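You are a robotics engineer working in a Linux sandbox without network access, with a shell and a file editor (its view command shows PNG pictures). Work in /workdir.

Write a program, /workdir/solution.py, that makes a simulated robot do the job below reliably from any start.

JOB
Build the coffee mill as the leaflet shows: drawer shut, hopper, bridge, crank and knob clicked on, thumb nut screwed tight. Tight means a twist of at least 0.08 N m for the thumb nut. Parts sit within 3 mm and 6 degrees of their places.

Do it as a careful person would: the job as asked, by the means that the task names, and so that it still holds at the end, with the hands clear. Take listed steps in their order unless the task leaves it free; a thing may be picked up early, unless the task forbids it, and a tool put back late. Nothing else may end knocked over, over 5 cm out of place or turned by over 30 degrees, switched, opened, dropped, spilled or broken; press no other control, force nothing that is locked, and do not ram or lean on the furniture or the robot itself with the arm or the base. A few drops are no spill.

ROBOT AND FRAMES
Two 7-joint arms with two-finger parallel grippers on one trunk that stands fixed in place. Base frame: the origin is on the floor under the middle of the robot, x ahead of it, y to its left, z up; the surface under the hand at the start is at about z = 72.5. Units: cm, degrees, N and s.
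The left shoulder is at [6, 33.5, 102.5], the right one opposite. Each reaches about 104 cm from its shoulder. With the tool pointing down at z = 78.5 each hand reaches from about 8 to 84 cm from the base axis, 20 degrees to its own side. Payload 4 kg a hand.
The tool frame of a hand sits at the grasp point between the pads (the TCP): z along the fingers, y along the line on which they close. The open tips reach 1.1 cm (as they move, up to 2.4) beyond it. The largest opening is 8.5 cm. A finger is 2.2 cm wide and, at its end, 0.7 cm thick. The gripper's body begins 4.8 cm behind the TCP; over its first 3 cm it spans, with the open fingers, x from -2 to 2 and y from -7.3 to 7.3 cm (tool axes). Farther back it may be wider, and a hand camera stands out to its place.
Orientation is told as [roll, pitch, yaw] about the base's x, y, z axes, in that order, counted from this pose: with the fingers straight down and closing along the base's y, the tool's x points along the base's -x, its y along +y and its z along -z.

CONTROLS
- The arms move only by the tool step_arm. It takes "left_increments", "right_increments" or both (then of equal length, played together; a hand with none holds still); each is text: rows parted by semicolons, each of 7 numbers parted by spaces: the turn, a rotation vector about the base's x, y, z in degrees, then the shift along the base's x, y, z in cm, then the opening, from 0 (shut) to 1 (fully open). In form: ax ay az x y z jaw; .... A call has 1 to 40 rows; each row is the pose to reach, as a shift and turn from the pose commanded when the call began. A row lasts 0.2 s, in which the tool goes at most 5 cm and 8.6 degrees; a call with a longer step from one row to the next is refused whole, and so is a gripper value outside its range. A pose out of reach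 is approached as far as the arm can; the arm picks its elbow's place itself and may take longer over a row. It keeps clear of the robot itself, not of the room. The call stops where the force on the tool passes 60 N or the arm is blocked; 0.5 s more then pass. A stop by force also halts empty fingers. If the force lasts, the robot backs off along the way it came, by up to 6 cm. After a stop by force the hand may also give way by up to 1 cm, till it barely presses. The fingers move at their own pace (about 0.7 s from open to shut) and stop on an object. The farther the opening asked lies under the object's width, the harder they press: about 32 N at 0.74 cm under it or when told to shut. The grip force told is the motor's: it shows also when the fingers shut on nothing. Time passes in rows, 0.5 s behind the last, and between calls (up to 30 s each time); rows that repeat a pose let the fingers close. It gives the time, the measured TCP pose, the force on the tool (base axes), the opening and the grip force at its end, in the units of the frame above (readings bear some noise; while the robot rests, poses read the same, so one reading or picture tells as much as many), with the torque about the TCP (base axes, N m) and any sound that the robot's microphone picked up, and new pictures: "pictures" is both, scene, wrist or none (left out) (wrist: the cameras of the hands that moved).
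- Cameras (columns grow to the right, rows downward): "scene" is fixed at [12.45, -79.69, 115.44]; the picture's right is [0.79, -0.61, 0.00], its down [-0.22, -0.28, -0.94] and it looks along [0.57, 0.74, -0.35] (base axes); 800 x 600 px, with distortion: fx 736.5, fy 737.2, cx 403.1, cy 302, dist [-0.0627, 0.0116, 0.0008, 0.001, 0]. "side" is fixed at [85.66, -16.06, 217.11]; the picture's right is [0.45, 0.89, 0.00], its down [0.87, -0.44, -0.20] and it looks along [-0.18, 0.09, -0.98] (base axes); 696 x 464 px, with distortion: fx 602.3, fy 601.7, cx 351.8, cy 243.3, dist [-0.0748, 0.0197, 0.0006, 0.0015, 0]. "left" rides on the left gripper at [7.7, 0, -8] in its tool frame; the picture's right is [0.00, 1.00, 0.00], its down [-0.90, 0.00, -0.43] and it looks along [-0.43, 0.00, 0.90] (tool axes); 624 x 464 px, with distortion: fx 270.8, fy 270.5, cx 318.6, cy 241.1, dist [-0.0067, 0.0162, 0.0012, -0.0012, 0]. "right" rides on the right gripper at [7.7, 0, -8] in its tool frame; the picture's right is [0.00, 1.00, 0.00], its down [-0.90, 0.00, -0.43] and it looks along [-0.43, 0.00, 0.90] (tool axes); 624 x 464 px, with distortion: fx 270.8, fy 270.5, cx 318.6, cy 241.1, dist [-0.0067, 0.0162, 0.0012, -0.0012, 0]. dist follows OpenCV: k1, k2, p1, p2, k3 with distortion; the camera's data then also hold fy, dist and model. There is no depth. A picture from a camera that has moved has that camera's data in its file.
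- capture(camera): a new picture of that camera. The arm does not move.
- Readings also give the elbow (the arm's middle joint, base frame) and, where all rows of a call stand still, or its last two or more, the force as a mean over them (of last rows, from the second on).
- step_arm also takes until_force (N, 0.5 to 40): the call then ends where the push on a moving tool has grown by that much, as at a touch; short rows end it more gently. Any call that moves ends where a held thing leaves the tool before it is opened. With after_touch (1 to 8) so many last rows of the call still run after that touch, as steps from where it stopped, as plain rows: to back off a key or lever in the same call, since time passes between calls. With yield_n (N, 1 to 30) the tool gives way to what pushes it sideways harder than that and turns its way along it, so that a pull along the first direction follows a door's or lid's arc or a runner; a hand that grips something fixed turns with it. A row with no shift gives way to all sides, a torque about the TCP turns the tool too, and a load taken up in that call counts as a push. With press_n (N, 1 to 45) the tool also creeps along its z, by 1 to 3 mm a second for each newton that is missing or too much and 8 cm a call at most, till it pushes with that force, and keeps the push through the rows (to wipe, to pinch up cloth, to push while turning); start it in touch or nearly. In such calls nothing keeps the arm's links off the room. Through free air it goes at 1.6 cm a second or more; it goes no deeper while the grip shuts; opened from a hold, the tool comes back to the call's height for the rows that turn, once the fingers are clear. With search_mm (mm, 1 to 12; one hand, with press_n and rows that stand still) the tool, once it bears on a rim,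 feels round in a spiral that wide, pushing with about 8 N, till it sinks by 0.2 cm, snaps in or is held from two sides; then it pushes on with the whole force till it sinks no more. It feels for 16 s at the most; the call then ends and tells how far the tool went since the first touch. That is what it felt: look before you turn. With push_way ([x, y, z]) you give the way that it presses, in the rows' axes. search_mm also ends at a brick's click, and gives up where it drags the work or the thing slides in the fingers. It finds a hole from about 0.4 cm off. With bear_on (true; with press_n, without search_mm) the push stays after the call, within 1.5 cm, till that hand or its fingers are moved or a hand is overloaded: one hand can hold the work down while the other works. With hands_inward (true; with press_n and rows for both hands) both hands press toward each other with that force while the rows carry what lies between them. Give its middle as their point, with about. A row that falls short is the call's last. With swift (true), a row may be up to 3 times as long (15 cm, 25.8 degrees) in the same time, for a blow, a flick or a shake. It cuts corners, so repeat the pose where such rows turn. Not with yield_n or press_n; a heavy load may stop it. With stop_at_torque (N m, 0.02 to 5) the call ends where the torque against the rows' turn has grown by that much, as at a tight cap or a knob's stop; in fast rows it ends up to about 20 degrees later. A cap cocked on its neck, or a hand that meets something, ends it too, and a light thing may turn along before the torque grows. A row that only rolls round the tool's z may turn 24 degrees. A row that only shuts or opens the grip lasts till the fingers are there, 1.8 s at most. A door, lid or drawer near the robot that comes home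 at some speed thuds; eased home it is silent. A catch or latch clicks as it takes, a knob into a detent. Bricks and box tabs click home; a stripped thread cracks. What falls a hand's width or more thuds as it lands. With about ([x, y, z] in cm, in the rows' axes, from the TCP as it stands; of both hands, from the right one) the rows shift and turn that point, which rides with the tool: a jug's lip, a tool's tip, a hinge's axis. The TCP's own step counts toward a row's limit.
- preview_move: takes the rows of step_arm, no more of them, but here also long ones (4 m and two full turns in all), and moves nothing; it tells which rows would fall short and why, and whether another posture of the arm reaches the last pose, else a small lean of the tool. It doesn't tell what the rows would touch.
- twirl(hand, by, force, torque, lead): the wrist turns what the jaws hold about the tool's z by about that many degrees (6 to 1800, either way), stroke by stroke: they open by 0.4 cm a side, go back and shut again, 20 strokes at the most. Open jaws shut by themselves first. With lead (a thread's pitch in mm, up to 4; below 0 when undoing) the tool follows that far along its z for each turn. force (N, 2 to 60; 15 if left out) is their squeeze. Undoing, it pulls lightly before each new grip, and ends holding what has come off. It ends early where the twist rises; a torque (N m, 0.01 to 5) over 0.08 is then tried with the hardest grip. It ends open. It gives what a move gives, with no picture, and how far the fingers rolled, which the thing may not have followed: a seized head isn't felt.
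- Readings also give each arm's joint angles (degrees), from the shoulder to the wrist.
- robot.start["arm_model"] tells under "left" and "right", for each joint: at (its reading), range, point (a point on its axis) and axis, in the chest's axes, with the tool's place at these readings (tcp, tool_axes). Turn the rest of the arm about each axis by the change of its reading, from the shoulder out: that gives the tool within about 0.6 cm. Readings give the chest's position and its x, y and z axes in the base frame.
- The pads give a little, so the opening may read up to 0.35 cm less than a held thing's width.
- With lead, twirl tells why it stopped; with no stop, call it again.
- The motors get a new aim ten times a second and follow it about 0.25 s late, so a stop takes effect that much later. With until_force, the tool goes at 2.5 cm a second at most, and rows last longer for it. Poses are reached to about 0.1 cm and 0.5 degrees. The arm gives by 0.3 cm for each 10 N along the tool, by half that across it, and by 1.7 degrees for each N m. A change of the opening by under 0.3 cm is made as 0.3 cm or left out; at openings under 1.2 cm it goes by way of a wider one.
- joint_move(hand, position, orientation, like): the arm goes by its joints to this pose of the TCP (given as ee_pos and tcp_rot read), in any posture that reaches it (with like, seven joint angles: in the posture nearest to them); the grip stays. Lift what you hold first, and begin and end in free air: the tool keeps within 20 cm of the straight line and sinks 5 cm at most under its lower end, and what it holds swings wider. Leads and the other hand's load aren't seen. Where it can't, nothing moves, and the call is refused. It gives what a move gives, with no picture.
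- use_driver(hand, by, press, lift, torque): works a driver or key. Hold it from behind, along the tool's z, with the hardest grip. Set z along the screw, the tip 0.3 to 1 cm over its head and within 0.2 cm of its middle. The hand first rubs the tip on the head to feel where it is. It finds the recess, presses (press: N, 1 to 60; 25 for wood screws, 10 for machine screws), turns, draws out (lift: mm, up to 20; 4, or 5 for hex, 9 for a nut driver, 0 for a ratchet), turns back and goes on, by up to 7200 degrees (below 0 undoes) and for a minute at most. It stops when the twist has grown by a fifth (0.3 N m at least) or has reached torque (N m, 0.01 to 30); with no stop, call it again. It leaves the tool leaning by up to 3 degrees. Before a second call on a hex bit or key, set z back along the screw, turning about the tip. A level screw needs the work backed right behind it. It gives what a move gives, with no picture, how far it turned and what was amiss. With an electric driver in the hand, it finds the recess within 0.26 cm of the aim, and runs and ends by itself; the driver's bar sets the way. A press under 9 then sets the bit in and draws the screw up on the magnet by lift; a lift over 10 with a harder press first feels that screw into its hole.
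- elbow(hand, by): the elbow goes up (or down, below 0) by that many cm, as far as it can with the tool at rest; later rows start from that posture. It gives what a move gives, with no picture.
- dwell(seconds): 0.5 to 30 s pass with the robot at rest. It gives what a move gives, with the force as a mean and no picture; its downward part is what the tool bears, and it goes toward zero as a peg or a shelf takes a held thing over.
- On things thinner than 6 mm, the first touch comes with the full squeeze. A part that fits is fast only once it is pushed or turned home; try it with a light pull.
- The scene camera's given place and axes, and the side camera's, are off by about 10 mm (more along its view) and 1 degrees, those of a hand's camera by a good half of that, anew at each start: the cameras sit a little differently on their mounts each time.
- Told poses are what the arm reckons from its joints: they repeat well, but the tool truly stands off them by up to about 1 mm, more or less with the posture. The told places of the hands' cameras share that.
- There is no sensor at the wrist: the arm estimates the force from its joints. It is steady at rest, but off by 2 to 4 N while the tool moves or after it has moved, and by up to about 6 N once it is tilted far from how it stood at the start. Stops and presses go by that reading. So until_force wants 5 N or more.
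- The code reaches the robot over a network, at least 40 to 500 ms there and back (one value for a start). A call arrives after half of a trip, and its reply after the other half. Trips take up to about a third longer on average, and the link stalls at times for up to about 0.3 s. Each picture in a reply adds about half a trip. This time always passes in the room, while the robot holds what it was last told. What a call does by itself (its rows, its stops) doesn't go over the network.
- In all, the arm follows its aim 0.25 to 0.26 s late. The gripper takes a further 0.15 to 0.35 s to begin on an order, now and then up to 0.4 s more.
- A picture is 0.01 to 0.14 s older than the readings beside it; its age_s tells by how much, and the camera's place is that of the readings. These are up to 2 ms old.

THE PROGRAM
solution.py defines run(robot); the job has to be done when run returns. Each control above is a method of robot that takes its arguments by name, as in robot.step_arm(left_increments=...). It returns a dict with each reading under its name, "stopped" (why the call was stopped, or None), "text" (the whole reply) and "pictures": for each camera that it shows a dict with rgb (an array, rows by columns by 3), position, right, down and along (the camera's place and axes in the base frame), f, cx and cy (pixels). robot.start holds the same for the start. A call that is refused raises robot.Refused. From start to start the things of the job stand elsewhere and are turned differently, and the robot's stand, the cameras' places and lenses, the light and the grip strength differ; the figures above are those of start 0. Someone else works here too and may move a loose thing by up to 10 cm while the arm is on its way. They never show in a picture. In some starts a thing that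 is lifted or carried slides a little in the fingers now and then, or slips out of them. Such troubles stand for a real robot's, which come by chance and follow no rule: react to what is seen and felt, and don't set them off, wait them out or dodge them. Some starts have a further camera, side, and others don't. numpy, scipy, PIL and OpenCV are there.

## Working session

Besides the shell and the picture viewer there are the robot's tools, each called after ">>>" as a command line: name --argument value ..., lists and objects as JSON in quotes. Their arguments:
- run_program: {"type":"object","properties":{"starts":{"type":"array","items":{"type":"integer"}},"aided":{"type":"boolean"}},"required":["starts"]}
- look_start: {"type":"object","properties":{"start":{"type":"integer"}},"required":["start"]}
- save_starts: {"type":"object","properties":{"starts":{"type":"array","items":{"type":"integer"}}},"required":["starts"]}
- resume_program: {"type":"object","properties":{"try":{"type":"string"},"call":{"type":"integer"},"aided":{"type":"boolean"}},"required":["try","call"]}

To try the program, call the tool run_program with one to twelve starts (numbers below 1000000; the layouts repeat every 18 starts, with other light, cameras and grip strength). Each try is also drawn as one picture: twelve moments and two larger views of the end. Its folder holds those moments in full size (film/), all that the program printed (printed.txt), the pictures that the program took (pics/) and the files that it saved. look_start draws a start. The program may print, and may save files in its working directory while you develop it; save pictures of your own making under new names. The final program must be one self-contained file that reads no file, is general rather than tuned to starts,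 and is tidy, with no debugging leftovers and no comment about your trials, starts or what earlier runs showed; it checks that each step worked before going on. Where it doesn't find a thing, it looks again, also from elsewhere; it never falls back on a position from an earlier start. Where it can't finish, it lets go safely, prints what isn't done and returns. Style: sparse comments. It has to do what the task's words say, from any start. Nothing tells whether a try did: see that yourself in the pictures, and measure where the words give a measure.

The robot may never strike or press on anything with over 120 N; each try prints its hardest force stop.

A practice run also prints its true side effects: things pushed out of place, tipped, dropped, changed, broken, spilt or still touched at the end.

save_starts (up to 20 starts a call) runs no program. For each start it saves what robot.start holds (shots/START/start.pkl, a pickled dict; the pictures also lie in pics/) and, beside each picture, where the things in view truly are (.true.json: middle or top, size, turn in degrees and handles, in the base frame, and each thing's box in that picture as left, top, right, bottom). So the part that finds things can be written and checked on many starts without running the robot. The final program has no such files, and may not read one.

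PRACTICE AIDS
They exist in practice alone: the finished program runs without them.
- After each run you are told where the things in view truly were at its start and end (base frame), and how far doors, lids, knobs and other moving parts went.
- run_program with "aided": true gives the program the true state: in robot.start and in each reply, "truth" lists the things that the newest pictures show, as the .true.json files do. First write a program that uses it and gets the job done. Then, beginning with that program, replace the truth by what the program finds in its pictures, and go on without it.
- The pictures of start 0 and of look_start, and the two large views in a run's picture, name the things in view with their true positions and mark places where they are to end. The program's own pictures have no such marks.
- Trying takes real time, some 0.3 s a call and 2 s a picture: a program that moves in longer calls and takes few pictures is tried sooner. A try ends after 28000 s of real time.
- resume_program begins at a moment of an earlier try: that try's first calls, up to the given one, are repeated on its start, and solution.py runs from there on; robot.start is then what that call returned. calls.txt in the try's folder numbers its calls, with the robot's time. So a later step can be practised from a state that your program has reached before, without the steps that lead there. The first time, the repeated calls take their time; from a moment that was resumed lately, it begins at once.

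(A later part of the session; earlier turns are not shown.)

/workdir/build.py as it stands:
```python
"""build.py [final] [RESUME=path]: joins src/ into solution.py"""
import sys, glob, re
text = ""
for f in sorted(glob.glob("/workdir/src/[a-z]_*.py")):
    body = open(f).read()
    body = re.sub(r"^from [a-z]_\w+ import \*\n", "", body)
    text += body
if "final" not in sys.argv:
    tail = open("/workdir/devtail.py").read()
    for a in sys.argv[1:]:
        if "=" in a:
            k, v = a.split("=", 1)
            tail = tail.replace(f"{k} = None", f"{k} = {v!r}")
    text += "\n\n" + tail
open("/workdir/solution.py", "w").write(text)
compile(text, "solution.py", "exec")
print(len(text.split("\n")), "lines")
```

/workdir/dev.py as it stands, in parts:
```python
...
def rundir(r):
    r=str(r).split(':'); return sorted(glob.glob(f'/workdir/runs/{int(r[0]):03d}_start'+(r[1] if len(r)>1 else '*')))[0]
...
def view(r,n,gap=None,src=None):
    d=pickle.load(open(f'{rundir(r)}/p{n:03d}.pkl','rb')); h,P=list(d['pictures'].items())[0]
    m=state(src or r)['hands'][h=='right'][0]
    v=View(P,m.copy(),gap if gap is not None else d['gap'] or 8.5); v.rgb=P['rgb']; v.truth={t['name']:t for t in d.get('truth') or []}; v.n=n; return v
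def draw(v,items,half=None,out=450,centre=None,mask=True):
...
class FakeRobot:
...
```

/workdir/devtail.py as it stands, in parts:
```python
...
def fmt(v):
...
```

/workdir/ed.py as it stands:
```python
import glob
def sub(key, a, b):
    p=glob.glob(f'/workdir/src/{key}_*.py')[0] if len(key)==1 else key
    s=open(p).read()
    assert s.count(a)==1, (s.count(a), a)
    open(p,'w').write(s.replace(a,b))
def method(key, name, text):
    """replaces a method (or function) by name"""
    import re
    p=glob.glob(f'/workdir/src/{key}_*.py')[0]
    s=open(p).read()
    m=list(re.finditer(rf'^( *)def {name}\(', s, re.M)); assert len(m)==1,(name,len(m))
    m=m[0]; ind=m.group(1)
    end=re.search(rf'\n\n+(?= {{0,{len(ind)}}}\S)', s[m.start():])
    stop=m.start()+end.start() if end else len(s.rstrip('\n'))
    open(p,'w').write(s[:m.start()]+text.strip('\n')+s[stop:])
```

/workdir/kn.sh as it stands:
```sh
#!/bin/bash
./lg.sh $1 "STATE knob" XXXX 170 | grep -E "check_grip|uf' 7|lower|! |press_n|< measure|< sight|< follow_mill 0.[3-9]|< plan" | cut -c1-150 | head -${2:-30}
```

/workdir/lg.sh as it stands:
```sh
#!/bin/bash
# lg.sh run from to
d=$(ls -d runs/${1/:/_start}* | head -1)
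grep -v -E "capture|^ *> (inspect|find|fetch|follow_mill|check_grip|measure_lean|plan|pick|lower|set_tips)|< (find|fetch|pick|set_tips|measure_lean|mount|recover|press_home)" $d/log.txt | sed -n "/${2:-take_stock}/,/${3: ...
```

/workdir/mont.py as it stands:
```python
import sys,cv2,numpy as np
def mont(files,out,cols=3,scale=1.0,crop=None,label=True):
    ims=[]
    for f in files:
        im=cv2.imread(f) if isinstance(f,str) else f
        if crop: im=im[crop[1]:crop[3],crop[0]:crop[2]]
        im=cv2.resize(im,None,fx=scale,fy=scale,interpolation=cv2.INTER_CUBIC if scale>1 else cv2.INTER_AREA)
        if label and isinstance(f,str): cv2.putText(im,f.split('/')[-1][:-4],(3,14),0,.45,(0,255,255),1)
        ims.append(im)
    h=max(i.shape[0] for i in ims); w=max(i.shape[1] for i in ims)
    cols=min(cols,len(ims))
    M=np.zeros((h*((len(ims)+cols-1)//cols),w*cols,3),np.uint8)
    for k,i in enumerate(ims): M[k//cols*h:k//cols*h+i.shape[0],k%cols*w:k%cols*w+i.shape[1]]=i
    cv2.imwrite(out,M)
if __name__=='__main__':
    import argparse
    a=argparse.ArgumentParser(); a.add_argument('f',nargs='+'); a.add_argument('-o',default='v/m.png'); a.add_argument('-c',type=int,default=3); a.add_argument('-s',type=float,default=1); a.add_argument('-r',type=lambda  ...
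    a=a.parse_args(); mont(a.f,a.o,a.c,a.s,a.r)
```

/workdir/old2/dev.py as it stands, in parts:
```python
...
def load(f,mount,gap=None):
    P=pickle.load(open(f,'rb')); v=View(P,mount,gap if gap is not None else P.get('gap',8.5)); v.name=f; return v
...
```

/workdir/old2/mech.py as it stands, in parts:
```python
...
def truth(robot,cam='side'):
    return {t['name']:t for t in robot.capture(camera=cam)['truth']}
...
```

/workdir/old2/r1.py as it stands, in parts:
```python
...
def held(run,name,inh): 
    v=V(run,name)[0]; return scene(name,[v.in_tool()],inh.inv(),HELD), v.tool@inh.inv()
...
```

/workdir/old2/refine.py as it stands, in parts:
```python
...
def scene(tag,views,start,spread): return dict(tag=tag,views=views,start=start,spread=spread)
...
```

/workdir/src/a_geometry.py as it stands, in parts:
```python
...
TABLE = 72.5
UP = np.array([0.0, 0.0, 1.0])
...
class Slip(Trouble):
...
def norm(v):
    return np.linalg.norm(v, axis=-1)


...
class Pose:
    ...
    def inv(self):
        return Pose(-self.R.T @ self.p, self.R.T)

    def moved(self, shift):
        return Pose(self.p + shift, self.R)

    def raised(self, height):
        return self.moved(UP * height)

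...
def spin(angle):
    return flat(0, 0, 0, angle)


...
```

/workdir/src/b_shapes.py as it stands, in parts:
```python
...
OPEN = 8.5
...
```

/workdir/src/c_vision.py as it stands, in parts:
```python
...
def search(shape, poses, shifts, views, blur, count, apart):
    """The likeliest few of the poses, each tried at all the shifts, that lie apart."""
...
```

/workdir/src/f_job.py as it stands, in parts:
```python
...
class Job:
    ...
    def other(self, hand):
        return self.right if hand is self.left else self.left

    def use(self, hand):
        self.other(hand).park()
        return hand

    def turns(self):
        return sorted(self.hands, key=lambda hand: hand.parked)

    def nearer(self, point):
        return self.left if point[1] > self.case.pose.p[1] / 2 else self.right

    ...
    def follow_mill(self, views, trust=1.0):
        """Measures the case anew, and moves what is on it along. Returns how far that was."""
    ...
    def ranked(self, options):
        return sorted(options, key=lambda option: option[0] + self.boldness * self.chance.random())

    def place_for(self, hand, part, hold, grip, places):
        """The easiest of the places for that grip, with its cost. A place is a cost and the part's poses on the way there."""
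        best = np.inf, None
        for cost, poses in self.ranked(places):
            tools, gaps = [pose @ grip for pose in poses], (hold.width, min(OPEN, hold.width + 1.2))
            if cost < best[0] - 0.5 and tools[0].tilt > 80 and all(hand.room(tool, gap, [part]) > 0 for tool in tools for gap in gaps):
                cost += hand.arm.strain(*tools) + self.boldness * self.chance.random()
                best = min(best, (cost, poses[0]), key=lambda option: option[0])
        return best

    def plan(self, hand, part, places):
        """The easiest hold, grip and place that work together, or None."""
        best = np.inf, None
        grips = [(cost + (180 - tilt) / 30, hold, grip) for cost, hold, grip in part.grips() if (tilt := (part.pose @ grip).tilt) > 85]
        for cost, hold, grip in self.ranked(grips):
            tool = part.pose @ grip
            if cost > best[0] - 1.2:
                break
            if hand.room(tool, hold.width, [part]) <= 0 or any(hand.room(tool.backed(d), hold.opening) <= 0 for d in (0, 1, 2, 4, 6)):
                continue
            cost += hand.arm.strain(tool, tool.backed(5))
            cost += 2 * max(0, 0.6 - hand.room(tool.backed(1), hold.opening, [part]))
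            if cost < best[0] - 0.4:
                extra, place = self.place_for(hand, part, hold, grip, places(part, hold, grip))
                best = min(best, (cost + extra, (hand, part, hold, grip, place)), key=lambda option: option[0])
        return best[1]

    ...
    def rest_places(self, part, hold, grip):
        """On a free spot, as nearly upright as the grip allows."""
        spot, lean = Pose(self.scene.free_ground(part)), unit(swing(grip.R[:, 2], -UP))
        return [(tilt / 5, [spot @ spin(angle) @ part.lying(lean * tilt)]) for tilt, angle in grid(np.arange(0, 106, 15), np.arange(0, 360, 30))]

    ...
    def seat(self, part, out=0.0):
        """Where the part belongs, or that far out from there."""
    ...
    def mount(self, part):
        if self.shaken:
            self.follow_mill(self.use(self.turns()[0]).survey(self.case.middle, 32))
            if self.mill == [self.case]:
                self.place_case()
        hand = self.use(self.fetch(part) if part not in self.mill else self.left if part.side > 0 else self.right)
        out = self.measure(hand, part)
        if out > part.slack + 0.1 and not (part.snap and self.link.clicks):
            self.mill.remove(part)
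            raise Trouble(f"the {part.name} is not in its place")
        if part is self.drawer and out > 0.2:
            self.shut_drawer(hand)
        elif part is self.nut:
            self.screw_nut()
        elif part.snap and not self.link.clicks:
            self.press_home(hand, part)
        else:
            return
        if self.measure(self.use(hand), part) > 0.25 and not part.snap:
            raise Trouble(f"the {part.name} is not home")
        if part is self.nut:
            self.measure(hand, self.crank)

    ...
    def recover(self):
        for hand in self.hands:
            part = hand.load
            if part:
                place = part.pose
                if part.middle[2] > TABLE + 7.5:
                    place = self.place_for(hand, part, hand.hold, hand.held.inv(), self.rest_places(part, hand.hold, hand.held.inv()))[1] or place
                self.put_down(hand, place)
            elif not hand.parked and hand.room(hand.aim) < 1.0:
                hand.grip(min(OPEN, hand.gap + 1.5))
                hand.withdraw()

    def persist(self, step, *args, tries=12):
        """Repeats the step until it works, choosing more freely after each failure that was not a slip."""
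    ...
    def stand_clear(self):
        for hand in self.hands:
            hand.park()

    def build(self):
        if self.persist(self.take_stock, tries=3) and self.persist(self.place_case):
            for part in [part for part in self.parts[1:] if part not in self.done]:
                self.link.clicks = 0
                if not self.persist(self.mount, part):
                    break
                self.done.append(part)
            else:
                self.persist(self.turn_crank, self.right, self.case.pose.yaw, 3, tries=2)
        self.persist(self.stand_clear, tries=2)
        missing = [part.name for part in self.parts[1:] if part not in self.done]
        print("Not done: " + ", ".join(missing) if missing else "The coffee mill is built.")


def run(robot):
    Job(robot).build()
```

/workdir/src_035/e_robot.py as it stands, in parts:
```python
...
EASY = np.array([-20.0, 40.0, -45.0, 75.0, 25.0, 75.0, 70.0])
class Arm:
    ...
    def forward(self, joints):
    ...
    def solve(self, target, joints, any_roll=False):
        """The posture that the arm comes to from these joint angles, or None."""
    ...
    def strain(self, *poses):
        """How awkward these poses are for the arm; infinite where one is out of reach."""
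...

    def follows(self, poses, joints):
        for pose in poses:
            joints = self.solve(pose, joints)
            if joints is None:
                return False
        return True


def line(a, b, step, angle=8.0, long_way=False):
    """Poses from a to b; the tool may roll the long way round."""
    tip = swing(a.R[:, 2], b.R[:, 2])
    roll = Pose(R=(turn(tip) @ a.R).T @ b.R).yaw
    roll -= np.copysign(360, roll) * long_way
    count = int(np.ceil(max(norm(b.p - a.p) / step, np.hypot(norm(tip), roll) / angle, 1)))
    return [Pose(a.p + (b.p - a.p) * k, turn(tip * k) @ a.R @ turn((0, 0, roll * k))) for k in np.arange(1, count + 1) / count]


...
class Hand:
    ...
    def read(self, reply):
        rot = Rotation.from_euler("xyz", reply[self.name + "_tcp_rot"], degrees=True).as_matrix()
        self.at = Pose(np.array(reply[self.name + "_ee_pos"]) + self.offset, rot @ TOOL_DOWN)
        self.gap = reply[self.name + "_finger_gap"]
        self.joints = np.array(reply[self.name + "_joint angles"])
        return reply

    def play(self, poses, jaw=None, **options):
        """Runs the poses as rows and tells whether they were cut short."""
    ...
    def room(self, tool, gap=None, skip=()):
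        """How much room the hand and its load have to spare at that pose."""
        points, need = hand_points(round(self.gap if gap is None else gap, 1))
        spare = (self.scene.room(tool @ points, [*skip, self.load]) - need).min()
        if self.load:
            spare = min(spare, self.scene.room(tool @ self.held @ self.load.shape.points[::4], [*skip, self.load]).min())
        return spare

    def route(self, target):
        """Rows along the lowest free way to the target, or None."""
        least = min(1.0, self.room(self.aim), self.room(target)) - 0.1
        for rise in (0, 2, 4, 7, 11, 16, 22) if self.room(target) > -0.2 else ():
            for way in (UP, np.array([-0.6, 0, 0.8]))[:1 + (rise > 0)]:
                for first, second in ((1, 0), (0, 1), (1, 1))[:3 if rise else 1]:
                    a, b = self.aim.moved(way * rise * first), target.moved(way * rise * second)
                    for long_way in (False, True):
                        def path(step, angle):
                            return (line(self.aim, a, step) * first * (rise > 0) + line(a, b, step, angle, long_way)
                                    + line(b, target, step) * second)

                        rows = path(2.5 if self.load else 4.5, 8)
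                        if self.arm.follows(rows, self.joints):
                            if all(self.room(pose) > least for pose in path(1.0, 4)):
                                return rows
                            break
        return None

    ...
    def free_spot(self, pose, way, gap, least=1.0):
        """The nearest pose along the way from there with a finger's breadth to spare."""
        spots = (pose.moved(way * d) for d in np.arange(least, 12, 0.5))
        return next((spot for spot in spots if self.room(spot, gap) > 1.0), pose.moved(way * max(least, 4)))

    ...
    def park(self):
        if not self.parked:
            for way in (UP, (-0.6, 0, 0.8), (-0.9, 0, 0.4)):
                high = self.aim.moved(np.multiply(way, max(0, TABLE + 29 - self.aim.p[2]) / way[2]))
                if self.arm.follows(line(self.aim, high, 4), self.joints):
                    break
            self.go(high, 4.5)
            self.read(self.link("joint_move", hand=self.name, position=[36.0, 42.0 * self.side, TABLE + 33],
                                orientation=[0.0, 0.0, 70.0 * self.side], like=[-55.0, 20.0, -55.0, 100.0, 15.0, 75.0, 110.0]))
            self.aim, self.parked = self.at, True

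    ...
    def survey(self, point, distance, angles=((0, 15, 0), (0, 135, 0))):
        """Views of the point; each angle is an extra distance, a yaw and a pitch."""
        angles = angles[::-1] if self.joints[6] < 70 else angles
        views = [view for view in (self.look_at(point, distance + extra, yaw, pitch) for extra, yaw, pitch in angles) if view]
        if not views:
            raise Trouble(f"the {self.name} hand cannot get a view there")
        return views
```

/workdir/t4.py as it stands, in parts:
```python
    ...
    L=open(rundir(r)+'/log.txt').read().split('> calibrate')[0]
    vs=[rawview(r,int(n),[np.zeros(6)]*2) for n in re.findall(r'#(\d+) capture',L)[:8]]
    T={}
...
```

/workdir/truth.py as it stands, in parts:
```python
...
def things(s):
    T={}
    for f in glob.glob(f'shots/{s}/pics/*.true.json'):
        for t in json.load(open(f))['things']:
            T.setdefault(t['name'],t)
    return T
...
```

>>> resume_program --try "037_start75" --call 396 --aided true

```text
start 75: the program ran to its end; ended at 1058 s after 67 calls; force stops 0; side effects: none; picture: runs/041_start75/film.png
truly, at the start (base frame, cm): coffee mill case middle [53.4, -11.1, 76.6], turned -176.0 degrees; grounds drawer middle [53.8, 7.0, 75.5], turned 169.0 degrees; burr ring middle [67.8, 13.4, 74.8], turned -105.0 degrees; burr spindle middle [64.2, 5.1, 79.1], turned -90.0 degrees; notched collar middle [67.5, -37.6, 73.7], turned -142.0 degrees; bean hopper middle [50.4, -45.3, 75.3], turned -19.0 degrees; bearing bridge middle [71.8, 26.5, 73.5], turned 175.0 degrees; mill crank middle [71.6, -29.1, 73.6], turned -83.0 degrees; thumb nut middle [44.1, -36.4, 74.2], turned -29.0 degrees; crank knob middle [60.9, -23.7, 74.0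], turned 48.0 degrees; cream prep board middle [54.3, 10.7, 73.4], turned -90.0 degrees; green prep board middle [56.4, -36.5, 72.9], turned -81.0 degrees; yellow beaker middle [68.5, -60.0, 76.9], turned -90.0 degrees
truly, at the end (base frame, cm): coffee mill case middle [55.9, -11.6, 76.6], turned -89.0 degrees; grounds drawer middle [53.2, -11.7, 75.9], turned -89.0 degrees; burr ring middle [55.6, -11.6, 80.2], turned -71.0 degrees; burr spindle middle [55.6, -11.6, 83.5], turned -43.0 degrees; notched collar middle [55.6, -11.6, 86.5], turned -63.0 degrees; bean hopper middle [55.6, -11.6, 82.7], turned -85.0 degrees; bearing bridge middle [55.6, -11.6, 85.1], turned 91.0 degrees; mill crank middle [55.6, -15.5, 88.0], turned -90.0 degrees; thumb nut middle [55.6, -11.7, 89.1], turned -100.0 degrees; crank knob middle [55.6, -19.5, 89.6], turned -76.0 degrees; green prep board middle [56.4, -36.5, 72.9], turned -81.0 degrees
Trouble: the right hand found no free way.
The coffee mill is built.
calls 463 t 1057.5 cpu 12
```

```bash
cd /workdir && ./kn.sh 041:75
```

```text
 < plan [right knob H2.68 <-1.77 0.00 2.30 y0.0 t90.0> <55.63 -19.30 88.35 y-29.2 t0.0>] pose <61.88 -25.22 74.29 y131.3 t98.0>
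 ! insert: the right hand found no free way
 ! fetch: the right hand found no free way
! mount: the right hand found no free way
 #408 right 17 [('uf' 7)] [61.13 -22.72 75.69] [16.9 7.9 114.6] F [-1.1 1.3 0.4] gap 2.75 
 < plan [right knob H2.68 <-1.77 0.00 2.30 y0.0 t90.0> <55.63 -19.30 88.35 y110.8 t0.0>] pose <61.81 -25.20 74.30 y127.8 t98.2>
 < check_grip 0.31 CG knob moved [0.02 0.07 0.02] turned [-0.0 -2.14 0.16] ERR [0.07 0.07 0.11] tilt 2/3 NOM [0.15 0.08 0.13] tilt 0/3
 < follow_mill 0.45 case <55.46 -11.32 72.50 y-89.3 t0.0>
 < sight_pin [0.5 -0.54 0.0]
 #431 right 10 [('uf' 7)] [56.34 -21.35 91.55] [-6.0 -88.0 116.9] F [-1.1 -2.6 1.1] gap 2.73 STOP stopped in row 6 (right hand): the force on the tool
 < lower False pose <61.81 -25.20 74.30 y127.8 t98.2>
 < check_grip 0.01 CG knob moved [0.0 0.0 0.0] turned [0.0 0.0 0.0] ERR [0.14 0.02 0.07] tilt 0/4 NOM [0.14 0.02 0.07] tilt 0/4
 < sight_pin [0.48 -0.43 0.0]
 #438 right 10 [('uf' 7)] [56.25 -21.15 90.45] [-13.9 -88.4 124.7] F [-1.8 -3.8 5.1] gap 2.73 
 < lower True pose <61.81 -25.20 74.30 y127.8 t98.2>
 < follow_mill 0.47 case <55.77 -11.66 72.50 y-89.3 t0.0>
 < measure 0.32 pose <55.73 -19.47 88.15 y-89.3 t0.3> seat <55.54 -19.43 87.90 y-89.3 t0.0> ERR [0.14 0.02 0.2] tilt 0/1
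 #450 right 7 [('press_n' 18)] [55.71 -19.5 93.72] [0.4 -0.3 -59.4] F [-2.8 -1.9 19.1] gap 0.0 heard: snap
 < measure 0.25 pose <55.80 -19.49 87.99 y-91.2 t0.2> seat <55.60 -19.37 87.90 y-89.2 t0.0> ERR [0.2 0.01 0.13] tilt 0/1
 < measure 0.16 pose <55.85 -11.54 86.89 y-90.7 t0.1> seat <55.79 -11.68 86.85 y-89.2 t0.0> ERR [0.21 0.2 -0.01] tilt 0/1
```

```bash
cd /workdir && grep -c ELBOW runs/03[79]*/log.txt runs/04*/log.txt; grep -h -B1 ELBOW runs/037*/log.txt runs/041*/log.txt | grep -v "^--" | sed 's/  */ /g' | paste - - | awk '{print}' | cut -c1-170 | sed 's/F \[.*ELBOW/ELBOW/' | head -30; cat > t2.py <<'E'
from dev import *
for r in ('37:75','37:76','37:77','37:90','41:75'):
    P,start=pickle.load(open(rundir(r)+'/postures.pkl','rb'))
    job=Job(FakeRobot(start)); errs=[]
    for n,name,before,poses,after in P:
        arm=(job.left if name=='left' else job.right).arm
        j=before
        for p,R in poses:
            j=arm.solve(Pose(p,R),j)
            if j is None: break
        if j is None: print(r,n,'none'); continue
        e1,e2=arm.forward(j)[1][3],arm.forward(after)[1][3]
        errs.append((norm(e1-e2),n,e1[2],e2[2],np.abs(j-after).max()))
    errs.sort(reverse=True); print(r,np.array(errs[:4]).round(0).tolist(),'median',np.median([e[0] for e in errs]).round(1))
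print(arm.points,arm.zero,arm.low,arm.high)
E
OMP_NUM_THREADS=1 python t2.py
```

```text
runs/037_start75/log.txt:45
runs/037_start76/log.txt:16
runs/037_start77/log.txt:1
runs/037_start90/log.txt:45
runs/039_start77/log.txt:0
runs/040_start90/log.txt:4
runs/041_start75/log.txt:10
 #375 step_arm right 13 t=715.4 [53.53, -24.77, 90.16] [60.0, 0.2, -0.1] ELBOW [27.45, -68.5, 109.67]
 #376 step_arm right 4 [('until_force', 8)] t=717.6 [53.47, -21.31, 88.2] [60.0, 0.2, -0.1] ELBOW [29.22, -67.94, 105.96]
 #385 step_arm right 5 t=914.3 [53.04, -24.8, 90.19] [60.0, 0.2, 0.1] ELBOW [27.15, -69.28, 105.45]
 #388 step_arm right 1 t=922.8 [53.0, -24.78, 90.19] [59.9, 0.3, 0.1] ELBOW [27.15, -69.28, 105.45]
 #407 step_arm right 14 t=959.5 [55.87, -31.38, 93.0] [173.3, -89.6, -72.5] ELBOW [36.78, -60.11, 111.9]
 #432 step_arm right 3 t=989.9 [55.56, -21.07, 91.53] [179.4, -84.8, -78.0] ELBOW [39.61, -57.05, 110.42]
 #433 step_arm right 10 [('until_force', 7)] t=991.9 [55.52, -21.12, 91.05] [179.3, -84.8, -77.8] F [-0.7, -3.3, 0.0] gap 2.73 STOP stopped in row 7 (right hand): the for
 #434 step_arm right 3 t=993.0 [55.48, -21.06, 92.68] [179.2, -84.9, -77.9] ELBOW [39.36, -57.05, 111.42]
 #435 step_arm right 6 t=994.8 [55.72, -31.07, 92.64] [179.0, -84.8, -77.7] ELBOW [37.38, -60.14, 109.53]
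 #437 step_arm right 5 t=996.6 [55.84, -21.06, 92.64] [179.2, -84.9, -77.8] ELBOW [39.65, -56.64, 111.42]
 #439 step_arm right 5 t=998.7 [55.37, -30.31, 92.63] [178.1, -85.0, -77.6] ELBOW [37.04, -60.33, 110.25]
 #441 step_arm right 6 t=1000.7 [55.43, -20.2, 92.71] [178.5, -85.1, -78.0] ELBOW [39.42, -56.74, 111.99]
 #443 step_arm right 2 t=1002.2 [55.47, -20.24, 91.56] [-178.4, -84.6, -81.0] ELBOW [39.75, -56.7, 110.84]
 #444 step_arm right 10 [('until_force', 7)] t=1004.8 [55.5, -20.28, 89.85] [-178.0, -84.5, -81.4] ELBOW [39.95, -56.93, 109.26]
 #445 step_arm right 1 t=1006.0 [55.45, -20.28, 89.77] [-178.2, -84.6, -81.3] ELBOW [39.96, -56.93, 109.18]
 #446 step_arm right 2 t=1007.0 [55.81, -22.22, 89.63] [-178.2, -84.6, -81.3] ELBOW [39.64, -57.5, 108.74]
 #447 step_arm right 1 t=1008.4 [55.82, -22.2, 89.62] [-178.0, -84.6, -81.4] ELBOW [39.64, -57.5, 108.74]
 #478 step_arm right 21 t=1068.6 [55.71, -31.01, 93.26] [0.0, 75.1, -79.1] ELBOW [30.7, -66.94, 99.21]
 #479 step_arm right 1 t=1069.3 [55.73, -31.02, 93.29] [0.2, 74.8, -79.2] ELBOW [30.59, -67.03, 99.36]
 #481 step_arm right 5 t=1071.1 [55.7, -21.0, 93.4] [0.1, 74.8, -79.2] ELBOW [33.44, -64.74, 98.99]
 #483 step_arm right 3 t=1072.8 [55.8, -21.03, 91.98] [-1.0, 80.9, -79.9] ELBOW [33.27, -64.24, 95.2]
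 #484 step_arm right 10 [('until_force', 7)] t=1074.7 [55.82, -21.1, 91.67] [-0.4, 80.8, -79.2] F [-1.3, -2.9, 1.1] gap 2.73 STOP stopped in row 6 (right hand): the force
 #485 step_arm right 3 t=1075.9 [55.7, -20.98, 92.98] [0.4, 80.1, -78.9] ELBOW [33.12, -64.61, 96.29]
 #486 step_arm right 5 t=1077.5 [55.74, -31.01, 92.95] [0.1, 80.1, -79.2] ELBOW [30.53, -66.73, 96.73]
 #488 step_arm right 5 t=1079.2 [55.76, -21.05, 93.02] [-1.0, 80.7, -80.2] ELBOW [33.15, -64.53, 96.07]
 #490 step_arm right 2 t=1080.7 [55.77, -21.05, 91.94] [-0.2, 80.1, -79.4] ELBOW [33.13, -64.5, 95.78]
 #491 step_arm right 10 [('until_force', 7)] t=1082.5 [55.77, -21.03, 91.7] [-0.2, 80.2, -79.4] F [-0.4, -2.8, -0.7] gap 2.73 STOP stopped in row 6 (right hand): the forc
 #492 step_arm right 3 t=1083.7 [55.84, -20.99, 93.01] [1.4, 80.5, -77.9] ELBOW [33.23, -64.51, 96.29]
 #493 step_arm right 5 t=1085.3 [55.73, -30.85, 93.0] [1.2, 80.5, -78.0] ELBOW [30.58, -66.68, 96.65]
 #495 step_arm right 5 t=1087.0 [55.79, -20.91, 93.0] [-1.8, 80.7, -80.8] ELBOW [33.31, -64.48, 96.51]
37:75 [[3.0, 56.0, 130.0, 128.0, 11.0], [3.0, 376.0, 109.0, 106.0, 7.0], [1.0, 385.0, 107.0, 105.0, 3.0], [1.0, 105.0, 138.0, 139.0, 3.0]] median 0.2
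37:76 [[11.0, 179.0, 129.0, 133.0, 29.0], [10.0, 249.0, 136.0, 136.0, 45.0], [3.0, 101.0, 129.0, 130.0, 6.0], [3.0, 435.0, 110.0, 107.0, 7.0]] median 0.2
37:77 [[4.0, 340.0, 116.0, 113.0, 16.0], [3.0, 308.0, 130.0, 129.0, 9.0], [2.0, 27.0, 129.0, 128.0, 8.0], [2.0, 3.0, 143.0, 143.0, 11.0]] median 0.2
37:90 [[2.0, 331.0, 112.0, 109.0, 7.0], [2.0, 47.0, 127.0, 125.0, 8.0], [1.0, 332.0, 108.0, 107.0, 4.0], [1.0, 402.0, 107.0, 108.0, 2.0]] median 0.2
41:75 [[2.0, 426.0, 108.0, 109.0, 7.0], [2.0, 433.0, 109.0, 110.0, 5.0], [1.0, 431.0, 110.0, 111.0, 1.0], [1.0, 432.0, 112.0, 113.0, 1.0]] median 0.2
[[  6.   -33.01  89.63]
 [  6.31 -33.45 102.47]
 [ 14.04 -28.74 121.48]
 [ 21.68 -23.02 140.23]
 [ 40.2  -32.6  140.15]
 [ 49.48 -37.72 140.23]
 [ 49.52 -37.71 123.49]] [  35.32   25.39   66.7    78.87  -23.23   90.36 -150.95] [-171. -122. -171.   14. -171. -113. -171.] [171. 122. 171. 133. 171. 113. 171.]
```

```bash
cd /workdir && cat > t2.py <<'E'
from dev import *
import re
ims=[]
for r in ('37:75','37:76','37:77','37:90'):
    log=open(rundir(r)+'/log.txt').read(); log=log[log.index('STATE collar'):log.index('STATE crank')]
    ns=[int(n) for n in re.findall(r'#(\d+) capture',log)]
    for n in (ns[2],ns[-1]):
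        v=view(r,n); t=v.truth['notched collar']
        ims.append(draw(v,[],half=42,out=300,centre=t['centre'],mask=False))
mont(ims,'v/m.png',4)
E
python t2.py
```

```text
(no output)
```

View /workdir/v/m.png

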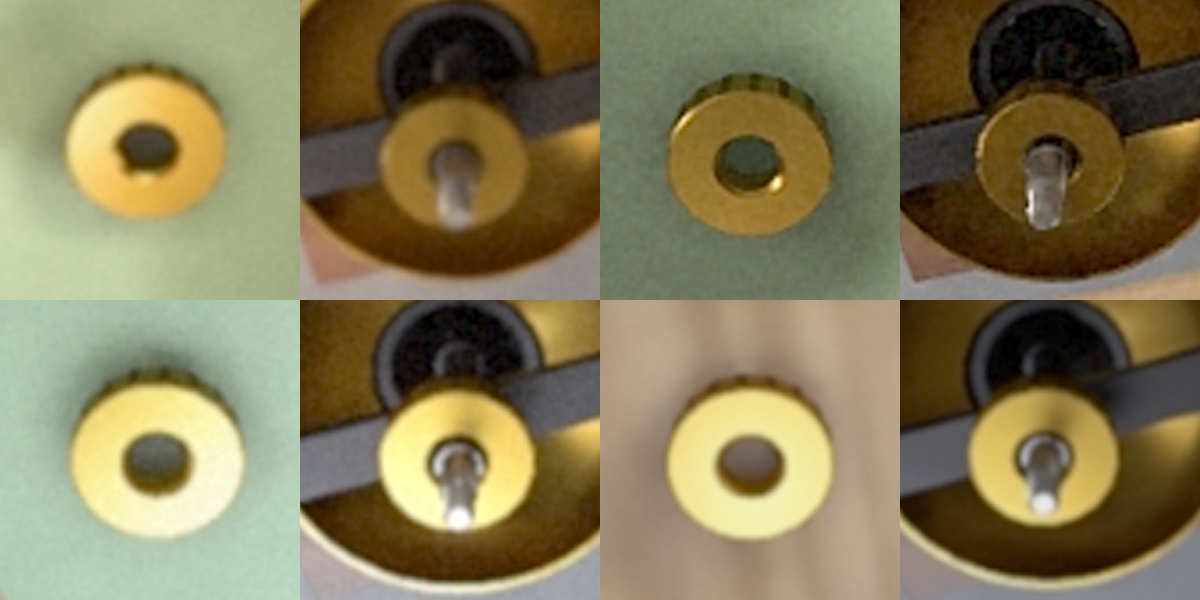

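```bash
cd /workdir && cat > t.py <<'E'
from ed import *
s=open('src/e_robot.py').read()
a=s.index("\n    def follows(self, poses, joints):"); b=s.index("\n\ndef line(")
open('src/e_robot.py','w').write(s[:a]+s[b:])
sub('e','''    def route(self, target):''','''    def follows(self, poses, joints=None):
        """Whether the arm can follow the poses with its links clear of the table and the things."""
        joints = self.joints if joints is None else joints
        for pose in poses:
            joints = self.arm.solve(pose, joints)
            if joints is None:
                return False
            elbow, wrist = self.arm.forward(joints)[1][[3, 5]]
            if elbow[2] < TABLE + 16 or self.scene.room(np.linspace(elbow, wrist, 6), [self.load]).min() < 5.5:
                return False
        return True

    def connects(self, a, b):
        """Whether the arm can go up from one pose and over to the other."""
        joints, high = self.arm.solve(a, EASY, any_roll=True), a.raised(max(3, b.p[2] - a.p[2]))
        return joints is not None and any(self.follows([a, high] + line(high, b, 8, 15, long_way), joints) for long_way in (False, True))

    def route(self, target):''')
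sub('e','if self.arm.follows(rows, self.joints):','if self.follows(rows):')
sub('e','if self.arm.follows(line(self.aim, high, 4), self.joints):','if self.follows(line(self.aim, high, 4)):')
method('f','place_for','''    def place_for(self, hand, part, hold, grip, start, places):
        """The easiest of the places for that grip, with its cost. A place is a cost and the part's poses on the way there."""
        options = []
        for cost, poses in self.ranked(places):
            tools, gaps = [pose @ grip for pose in poses], (hold.width, min(OPEN, hold.width + 1.2))
            if options and cost > options[0][0] + 1.5:
                break
            if tools[0].tilt > 80 and all(hand.room(tool, gap, [part]) > 0 for tool in tools for gap in gaps):
                cost += hand.arm.strain(*tools)
                options += [(cost, poses[0], tools[-1])] * int(cost < np.inf)
        return next(((cost, pose) for cost, pose, tool in self.ranked(options) if hand.connects(start, tool)), (np.inf, None))
''')
sub('f','self.place_for(hand, part, hold, grip, places(part, hold, grip))','self.place_for(hand, part, hold, grip, tool, places(part, hold, grip))')
sub('f','''                    place = self.place_for(hand, part, hand.hold, hand.held.inv(), self.rest_places(part, hand.hold, hand.held.inv()))[1] or place''',
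'''                    grip = hand.held.inv()
                    place = self.place_for(hand, part, hand.hold, grip, hand.aim, self.rest_places(part, hand.hold, grip))[1] or place''')
E
python t.py && cat mc.py && cat mc1.txt mc2.txt | cut -c1-200
```

```text
# Monte Carlo of the planner on random resting poses
from dev import *
import collections
rng=np.random.default_rng(int(sys.argv[2]) if len(sys.argv)>2 else 0)
def load(r,name):
    s=state(r,name); job=Job(FakeRobot(s['start']))
    things=job.scene.things if len(s['poses'])==len(job.scene.things) else job.scene.boards+[job.scene.socket]+job.parts
    for t,p in zip(things,s['poses']): t.pose=p and Pose(*p)
    job.mill=[p for p in job.parts if p.name in s['mill']]
    return job
def sample(job,part):
    sc=job.scene; a=part.middle; b=job.case.pose.p
    for _ in range(500):
        p=a+(b-a)*rng.random()+rng.normal(0,4,3)
        rest=part.rests[rng.integers(len(part.rests))]
        pose=flat(*p[:2],sc.ground((*p[:2],73)),rng.uniform(0,360))@part.lying(rest)
        pts=pose@part.shape.points[::3]
        if sc.room(pts,[part]).min()>-0.03 and (pose.p[2]<73.2 or True): return pose,rest
if __name__=='__main__':
    for name in sys.argv[1].split(','):
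        C=collections.Counter(); t0=time.time()
        for r in ('35:56','35:57','35:58','35:59'):
            for k in range(8):
                try: job=load(r,name)
                except FileNotFoundError: continue
                t1=time.time(); part=getattr(job,name); pose,rest=sample(job,part); part.pose=pose
                h=job.nearer(part.middle); hands=[h]+[job.other(h)]*int(abs(part.middle[1]-job.case.pose.p[1])<15)
                res=next((n for n,pl in (('seat',job.seat_places),('rest',job.rest_places)) for hh in hands if job.plan(hh,part,pl)),None)
                if not res: res='push' if job.plan_push(h,part) else 'NONE'
                if res=='NONE': print('   none',r,pf(pose),job.case.pose.inv()@part.middle)
                C[(tuple(rest),res)]+=1
                if time.time()-t1>15: print('   slow',name,r,rest,res,round(time.time()-t1),job.case.pose.inv()@part.middle,flush=True)
        print(name,sorted(C.items()),round(time.time()-t0),flush=True)
   slow ring 35:56 (180, 0, 0) rest 24 [-12.41   1.75   1.5 ]
   slow ring 35:56 (180, 0, 0) rest 23 [-12.2   -0.58   1.5 ]
   slow ring 35:56 (180, 0, 0) rest 35 [-30.91  -8.36   2.3 ]
   slow ring 35:56 (180, 0, 0) rest 33 [-35.67  -2.68   2.3 ]
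   slow ring 35:57 (180, 0, 0) rest 24 [-16.07  -3.99   2.3 ]
   slow spindle 35:59 (0, 96, 0) push 16 [-2.95  7.95  0.86]
spindle [(((0, 0, 0), 'seat'), 20), (((0, 96, 0), 'push'), 4), (((0, 96, 0), 'seat'), 8)] 43
   slow hopper 35:56 (180, 0, 0) rest 20 [17.47 15.91  2.8 ]
   slow hopper 35:56 (180, 0, 0) rest 35 [14.54  5.83  2.8 ]
   slow hopper 35:57 (180, 0, 0) rest 28 [17.43  2.41  2.8 ]
```

```bash
cd /workdir && cat > t.py <<'E'
from ed import *
method('e','follows','''    def follows(self, poses, joints=None):
        """Whether the arm can follow the poses with its links clear of the table and the things."""
        def spare(joints):
            elbow, wrist = self.arm.forward(joints)[1][[3, 5]]
            return min(elbow[2] - TABLE - 16, self.scene.room(np.linspace(elbow, wrist, 6), [self.load]).min() - 5.5)

        least, joints = (min(0, spare(self.joints) - 0.5), self.joints) if joints is None else (0, joints)
        for pose in poses:
            joints = self.arm.solve(pose, joints)
            if joints is None or spare(joints) < least:
                return False
        return True
''')
sub('f','''        if self.shaken:
            self.follow_mill(self.use(self.turns()[0]).survey(self.case.middle, 32))''','''        if self.shaken:
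            self.stand_clear()
            self.follow_mill(self.nearer(self.case.middle).survey(self.case.middle, 32))''')
sub('f','''            else:
                self.persist(self.turn_crank, self.right, self.case.pose.yaw, 3, tries=2)
''','''            else:
                self.persist(self.turn_crank, self.right, self.case.pose.yaw, 3, tries=2)
                if not self.persist(self.mount, self.drawer, tries=3):
                    self.done.remove(self.drawer)
''')
E
python t.py && sed -i "s/('35:56','35:57','35:58','35:59')/('37:75','37:76','37:77','37:90')/; s/range(8)/range(5)/" mc.py && (OMP_NUM_THREADS=1 timeout 500 python mc.py knob,nut,collar,crank > mc1.txt 2>&1 &) ; OMP_NUM_THREADS=1 timeout 500 python mc.py drawer,spindle,bridge > mc2.txt 2>&1; sleep 20; cat mc1.txt mc2.txt | cut -c1-330
```

```text
knob [(((0, 0, 0), 'seat'), 13), (((0, 78, 0), 'seat'), 7)] 14
   none 37:75 <56.06 -19.67 74.13 y33.4 t140.0> [7.81 0.6  0.94]
   slow nut 37:75 (0, 140, 0) NONE 23 [7.81 0.6  0.94]
   slow nut 37:77 (0, 140, 0) rest 19 [  5.91 -13.16   0.94]
nut [(((0, 0, 0), 'seat'), 9), (((0, 90, 0), 'seat'), 6), (((0, 140, 0), 'NONE'), 1), (((0, 140, 0), 'rest'), 3), (((0, 140, 0), 'seat'), 1)] 75
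drawer [(((0, 0, 0), 'push'), 1), (((0, 0, 0), 'seat'), 19)] 1
spindle [(((0, 0, 0), 'seat'), 12), (((0, 96, 0), 'push'), 4), (((0, 96, 0), 'seat'), 4)] 36
bridge [(((0, 0, 0), 'seat'), 4), (((90, 0, 0), 'rest'), 4), (((90, 0, 0), 'seat'), 5), (((180, 0, 0), 'push'), 3), (((180, 0, 0), 'rest'), 4)] 46
```

```bash
cd /workdir && cat mc1.txt | tail -4 | cut -c1-300; cat > t2.py <<'E'
import glob,re,numpy as np
tot=0
for d in sorted(glob.glob('runs/0[23]*')):
    try: L=open(d+'/log.txt').read().split('\n')
    except FileNotFoundError: continue
    part=None; out=[]; case=None; lifts=0; since=0
    for i,l in enumerate(L):
        m=re.search(r'> pick \w+ (\w+)',l)
        if m: part=m[1]; lifts+=1; t0=None
        m=re.search(r'case <(\S+) (\S+)',l)
        if m: case=np.array([float(m[1]),float(m[2])])
        if '< pick' in l: since=0
        if 'step_arm' in l: since+=1
        if 'left the tool' in l:
            m=re.search(r't=\S+ \[([^\]]*)\]',l); p=np.array(eval(m[1]))
            inpick='! pick' in L[i+1]
            out.append(f"{part}:{'lift' if inpick else since} z{p[2]-72.5:.0f} d{np.linalg.norm(p[:2]-case) if case is not None else 0:.0f}")
    if lifts>3: print(d[5:],lifts,'; '.join(out))
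E
python t2.py
```

```text
   slow nut 37:75 (0, 140, 0) NONE 23 [7.81 0.6  0.94]
   slow nut 37:77 (0, 140, 0) rest 19 [  5.91 -13.16   0.94]
nut [(((0, 0, 0), 'seat'), 9), (((0, 90, 0), 'seat'), 6), (((0, 140, 0), 'NONE'), 1), (((0, 140, 0), 'rest'), 3), (((0, 140, 0), 'seat'), 1)] 75
collar [(((0, 0, 0), 'seat'), 9), (((0, 90, 0), 'rest'), 1), (((0, 90, 0), 'seat'), 10)] 23
029_start47 13 hopper:11 z13 d0
030_start27 6 
031_start27 8 
033_start27 4 spindle:1 z18 d12
034_start47 11 
035_start54 7 hopper:16 z14 d0
035_start55 8 
035_start56 17 hopper:18 z14 d0; collar:1 z5 d23; crank:lift z6 d17; knob:2 z17 d21; knob:1 z20 d18
035_start57 8 ring:1 z18 d12; hopper:16 z13 d1
035_start58 19 hopper:17 z14 d0; crank:1 z5 d30
035_start59 14 hopper:17 z14 d0; bridge:15 z18 d0
037_start75 11 hopper:16 z13 d1
037_start76 13 drawer:14 z6 d18; ring:1 z9 d25; hopper:1 z16 d22; hopper:16 z13 d1; crank:15 z19 d0
037_start77 11 hopper:18 z15 d0
037_start90 11 hopper:16 z13 d1; bridge:15 z18 d0
```

```bash
cd /workdir && cat > hook_drop.py <<'E'
def setup(job):
    rng = np.random.default_rng(int(abs(job.left.at.p[0] * 1000 + job.right.at.p[1] * 777)) + SEED)
    real, dropped = Job.insert, set()

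    def insert(self, hand, part, angle):
        if part.name not in dropped and part.name in DROP:
            dropped.add(part.name)
            target = hand.free_spot((self.seat(part, part.entry + 1.5) @ spin(angle) @ hand.held.inv()).moved(np.array([0, 10 * hand.side, 0])), UP, hand.gap, 0)
            rows = hand.route(target)
            if rows:
                k = max(1, int(len(rows) * rng.uniform(0.3, 1.0)) - 2)
                hand.run(rows[:k])
                hand.load = None
                hand.play((rows[k:] + rows[-1:] * 3)[:3], min(OPEN, hand.gap + 2.5))
                part.pose, part.last = None, hand.at @ hand.held @ part.shape.middle
                log("DROPPED", part.name, fmt(part.last))
                raise Slip(f"the {part.name} was dropped on purpose")
        return real(self, hand, part, angle)
    Job.insert = insert


globals().update(SEED=0, DROP="drawer ring spindle hopper bridge collar crank nut knob")
setup(job)
job.build()
E
python build.py HOOK=/workdir/hook_drop.py; cat sm.py
```

```text
1683 lines
import sys,re,glob
for d in [d for r in sys.argv[1:] if r[0].isdigit() for d in sorted(glob.glob(f'/workdir/runs/{int(r.split(":")[0]):03d}_start'+(r.split(":")[1] if ":" in r else "*")))]:
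    print('==',d.split('/')[-1])
    n=0; last=''
    for l in open(d+'/log.txt'):
        l=l.strip()
        m=re.match(r'#(\d+)',l)
        if m: n=int(m.group(1))
        short=re.sub(r' cpu [\d.]+','',l).replace(', ',' ')
        if l.startswith('!') and l.split(':',1)[1]!=last: print(' ',n,short); last=l.split(':',1)[1]
        elif l.startswith('> mount'): last=''
        elif l.startswith('< lower False'): print(' ',n,'lower False')
        elif 'Traceback' in l or 'Error' in l or 'REFUSED' in l: print(' ',n,short[:200])
        elif 'search_mm' in l or 'thud' in l or 'crack' in l or 'passed' in l: print(' ',re.sub(r'\[.*gap','',short)[:150])
        elif l.startswith('< check_grip'):
            v=[float(x) for x in re.findall(r'-?\d+\.\d+',l)]
            if 'v' in sys.argv or max(map(abs,v[:3]))>0.25 or max(map(abs,v[3:6]))>5 or len(v)>9 and max(map(abs,v[6:9]))>0.25: print(' ',n,short[14:])
        elif l.startswith('< measure ') or l.startswith('< find '):
            if 'v' in sys.argv or l.startswith('< measure inf'): print(' ',n,short)
```

>>> run_program --starts '[81,82,84]' --aided true

```text
start 81: the program ran to its end; ended at 4003 s after 1707 calls; force stops 0; side effects: none; picture: runs/042_start81/film.png
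truly, at the start (base frame, cm): coffee mill case middle [56.7, -8.1, 76.6], turned 13.0 degrees; grounds drawer middle [51.9, 14.8, 75.5], turned -122.0 degrees; burr ring middle [60.3, 29.0, 74.5], turned 34.0 degrees; burr spindle middle [69.7, 8.6, 79.1], turned -103.0 degrees; notched collar middle [61.8, -36.2, 73.7], turned -138.0 degrees; bean hopper middle [70.5, -27.6, 75.3], turned -172.0 degrees; bearing bridge middle [73.7, 18.4, 74.3], turned -146.0 degrees; mill crank middle [70.3, -39.7, 74.4], turned -167.0 degrees; thumb nut middle [41.4, -28.3, 73.4], turned -29.0 degrees; crank knob middle [49.2, -29.3, 74.5], turned -46.0 degrees; green prep board middle [59.7, -31.5, 72.9], turned -77.0 degrees; cream prep board middle [61.2, 16.2, 73.4], turned -103.0 degrees; yellow beaker middle [68.5, -60.0, 76.9], turned -90.0 degrees; green beaker middle [78.0, -55.5, 76.9], turned -90.0 degrees
truly, at the end (base frame, cm): coffee mill case middle [59.2, -6.1, 76.6], turned -89.0 degrees; grounds drawer middle [56.5, -6.2, 75.9], turned -89.0 degrees; burr ring middle [59.0, -6.1, 80.2], turned 131.0 degrees; burr spindle middle [58.9, -6.1, 83.5], turned -112.0 degrees; notched collar middle [58.9, -6.1, 86.5], turned -138.0 degrees; bean hopper middle [58.9, -6.1, 82.7], turned 149.0 degrees; bearing bridge middle [58.9, -6.1, 85.1], turned -89.0 degrees; mill crank middle [58.9, -10.0, 88.0], turned -91.0 degrees; thumb nut middle [58.9, -6.2, 89.1], turned -115.0 degrees; crank knob middle [58.8, -14.0, 89.6], turned 38.0 degrees; green prep board middle [59.7, -31.5, 72.9], turned -77.0 degrees
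Trouble: the drawer was dropped on purpose.
Trouble: the ring was dropped on purpose.
Trouble: the spindle was dropped on purpose.
Trouble: the fingers did not get hold of the hopper.
Trouble: the hopper was dropped on purpose.
Trouble: the bridge was dropped on purpose.
Trouble: the collar was dropped on purpose.
Trouble: the crank was dropped on purpose.
Trouble: the crank cannot be taken as it lies.
Trouble: the crank cannot be taken as it lies.
Trouble: the crank cannot be taken as it lies.
Trouble: the crank cannot be taken as it lies.
Trouble: the crank cannot be taken as it lies.
Trouble: the crank cannot be taken as it lies.
Trouble: the nut was dropped on purpose.
Trouble: the knob was dropped on purpose.
The coffee mill is built.
calls 1707 t 4002.7 cpu 744

start 82: the program ran to its end; ended at 5327 s after 2150 calls; force stops 0; side effects: none; picture: runs/042_start82/film.png
truly, at the start (base frame, cm): coffee mill case middle [53.4, -10.7, 76.6], turned 120.0 degrees; grounds drawer middle [67.2, 22.6, 75.5], turned -95.0 degrees; burr ring middle [37.1, 22.0, 74.8], turned -20.0 degrees; burr spindle middle [61.4, 11.2, 79.1], turned -92.0 degrees; notched collar middle [43.9, -26.3, 73.7], turned 95.0 degrees; bean hopper middle [63.1, -43.6, 75.3], turned -31.0 degrees; bearing bridge middle [49.9, 22.0, 74.3], turned 163.0 degrees; mill crank middle [57.4, -23.7, 74.4], turned 3.0 degrees; thumb nut middle [68.6, -26.2, 73.8], turned 82.0 degrees; crank knob middle [38.9, -39.3, 74.5], turned 121.0 degrees; cream prep board middle [51.6, 17.1, 73.4], turned -92.0 degrees; green prep board middle [53.0, -34.9, 72.9], turned -87.0 degrees
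truly, at the end (base frame, cm): coffee mill case middle [45.3, -16.6, 76.6], turned -90.0 degrees; grounds drawer middle [42.6, -16.6, 75.9], turned -90.0 degrees; burr ring middle [45.0, -16.6, 80.2], turned -94.0 degrees; burr spindle middle [45.0, -16.6, 83.5], turned 2.0 degrees; notched collar middle [45.0, -16.6, 86.5], turned 160.0 degrees; bean hopper middle [45.0, -16.6, 82.7], turned 2.0 degrees; bearing bridge middle [45.0, -16.6, 85.1], turned -90.0 degrees; mill crank middle [44.3, -30.5, 74.2], turned -144.0 degrees; thumb nut middle [68.6, -26.2, 73.8], turned 81.0 degrees; crank knob middle [32.4, -42.3, 73.6], turned 85.0 degrees; green prep board middle [53.0, -34.9, 72.9], turned -87.0 degrees; yellow beaker middle [63.5, -60.0, 76.9], turned -90.0 degrees; cream prep board middle [51.6, 17.1, 73.4], turned -92.0 degrees
Trouble: the drawer was dropped on purpose.
Trouble: the drawer is not in its place.
Trouble: the ring was dropped on purpose.
Trouble: the spindle was dropped on purpose.
Trouble: the hopper was dropped on purpose.
Trouble: the bridge was dropped on purpose.
Trouble: the collar was dropped on purpose.
Trouble: the crank was dropped on purpose.
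Trouble: the crank cannot be taken as it lies.
Trouble: the crank cannot be taken as it lies.
Trouble: the crank cannot be taken as it lies.
Trouble: the crank cannot be taken as it lies.
Trouble: the crank cannot be taken as it lies.
Trouble: the crank cannot be taken as it lies.
Trouble: the crank cannot be taken as it lies.
Trouble: the crank cannot be taken as it lies.
Trouble: the crank cannot be taken as it lies.
Trouble: the crank cannot be taken as it lies.
Trouble: the crank cannot be taken as it lies.
Not done: crank, nut, knob
calls 2150 t 5327.3 cpu 1097

start 84: the program ran to its end; ended at 3035 s after 1270 calls; force stops 0; side effects: none; picture: runs/042_start84/film.png
truly, at the start (base frame, cm): coffee mill case middle [60.9, 13.0, 76.6], turned 88.0 degrees; grounds drawer middle [43.7, 30.9, 75.5], turned 59.0 degrees; burr ring middle [46.6, 43.1, 74.8], turned 162.0 degrees; burr spindle middle [59.2, 30.4, 79.1], turned -88.0 degrees; notched collar middle [48.5, -27.9, 72.9], turned -90.0 degrees; bean hopper middle [63.9, -5.1, 75.3], turned 176.0 degrees; bearing bridge middle [62.7, 43.7, 74.0], turned 0.0 degrees; mill crank middle [52.9, -12.0, 74.4], turned 159.0 degrees; thumb nut middle [54.9, -22.3, 74.2], turned 134.0 degrees; crank knob middle [43.8, -10.9, 74.5], turned 119.0 degrees; cream prep board middle [49.0, 35.6, 73.4], turned -88.0 degrees; green prep board middle [51.9, -12.6, 72.9], turned -99.0 degrees
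truly, at the end (base frame, cm): coffee mill case middle [51.2, 8.4, 76.6], turned -90.0 degrees; grounds drawer middle [48.5, 8.4, 75.9], turned -90.0 degrees; burr ring middle [50.9, 8.4, 80.2], turned -141.0 degrees; burr spindle middle [50.9, 8.4, 83.5], turned -31.0 degrees; notched collar middle [50.9, 8.4, 86.5], turned -155.0 degrees; bean hopper middle [50.9, 8.4, 82.7], turned 134.0 degrees; bearing bridge middle [50.9, 8.4, 85.1], turned -90.0 degrees; mill crank middle [50.7, 4.5, 88.0], turned -92.0 degrees; thumb nut middle [50.9, 8.3, 89.1], turned 49.0 degrees; crank knob middle [50.6, 0.5, 89.6], turned 152.0 degrees; cream prep board middle [49.0, 35.6, 73.4], turned -88.0 degrees; yellow beaker middle [63.5, -40.0, 76.9], turned -90.0 degrees; yellow beaker lid middle [62.5, -50.5, 73.5], turned -90.0 degrees
Trouble: the drawer was dropped on purpose.
Trouble: the ring was dropped on purpose.
Trouble: the spindle was dropped on purpose.
Trouble: the hopper was dropped on purpose.
Trouble: the bridge was dropped on purpose.
Trouble: the collar was dropped on purpose.
Trouble: the crank slipped out of the fingers.
Trouble: the right hand found no free way.
Trouble: the right hand found no free way.
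Trouble: the crank cannot be taken as it lies.
Trouble: the right hand found no free way.
Trouble: the nut was dropped on purpose.
Trouble: the knob was dropped on purpose.
The coffee mill is built.
calls 1270 t 3035.2 cpu 464
```

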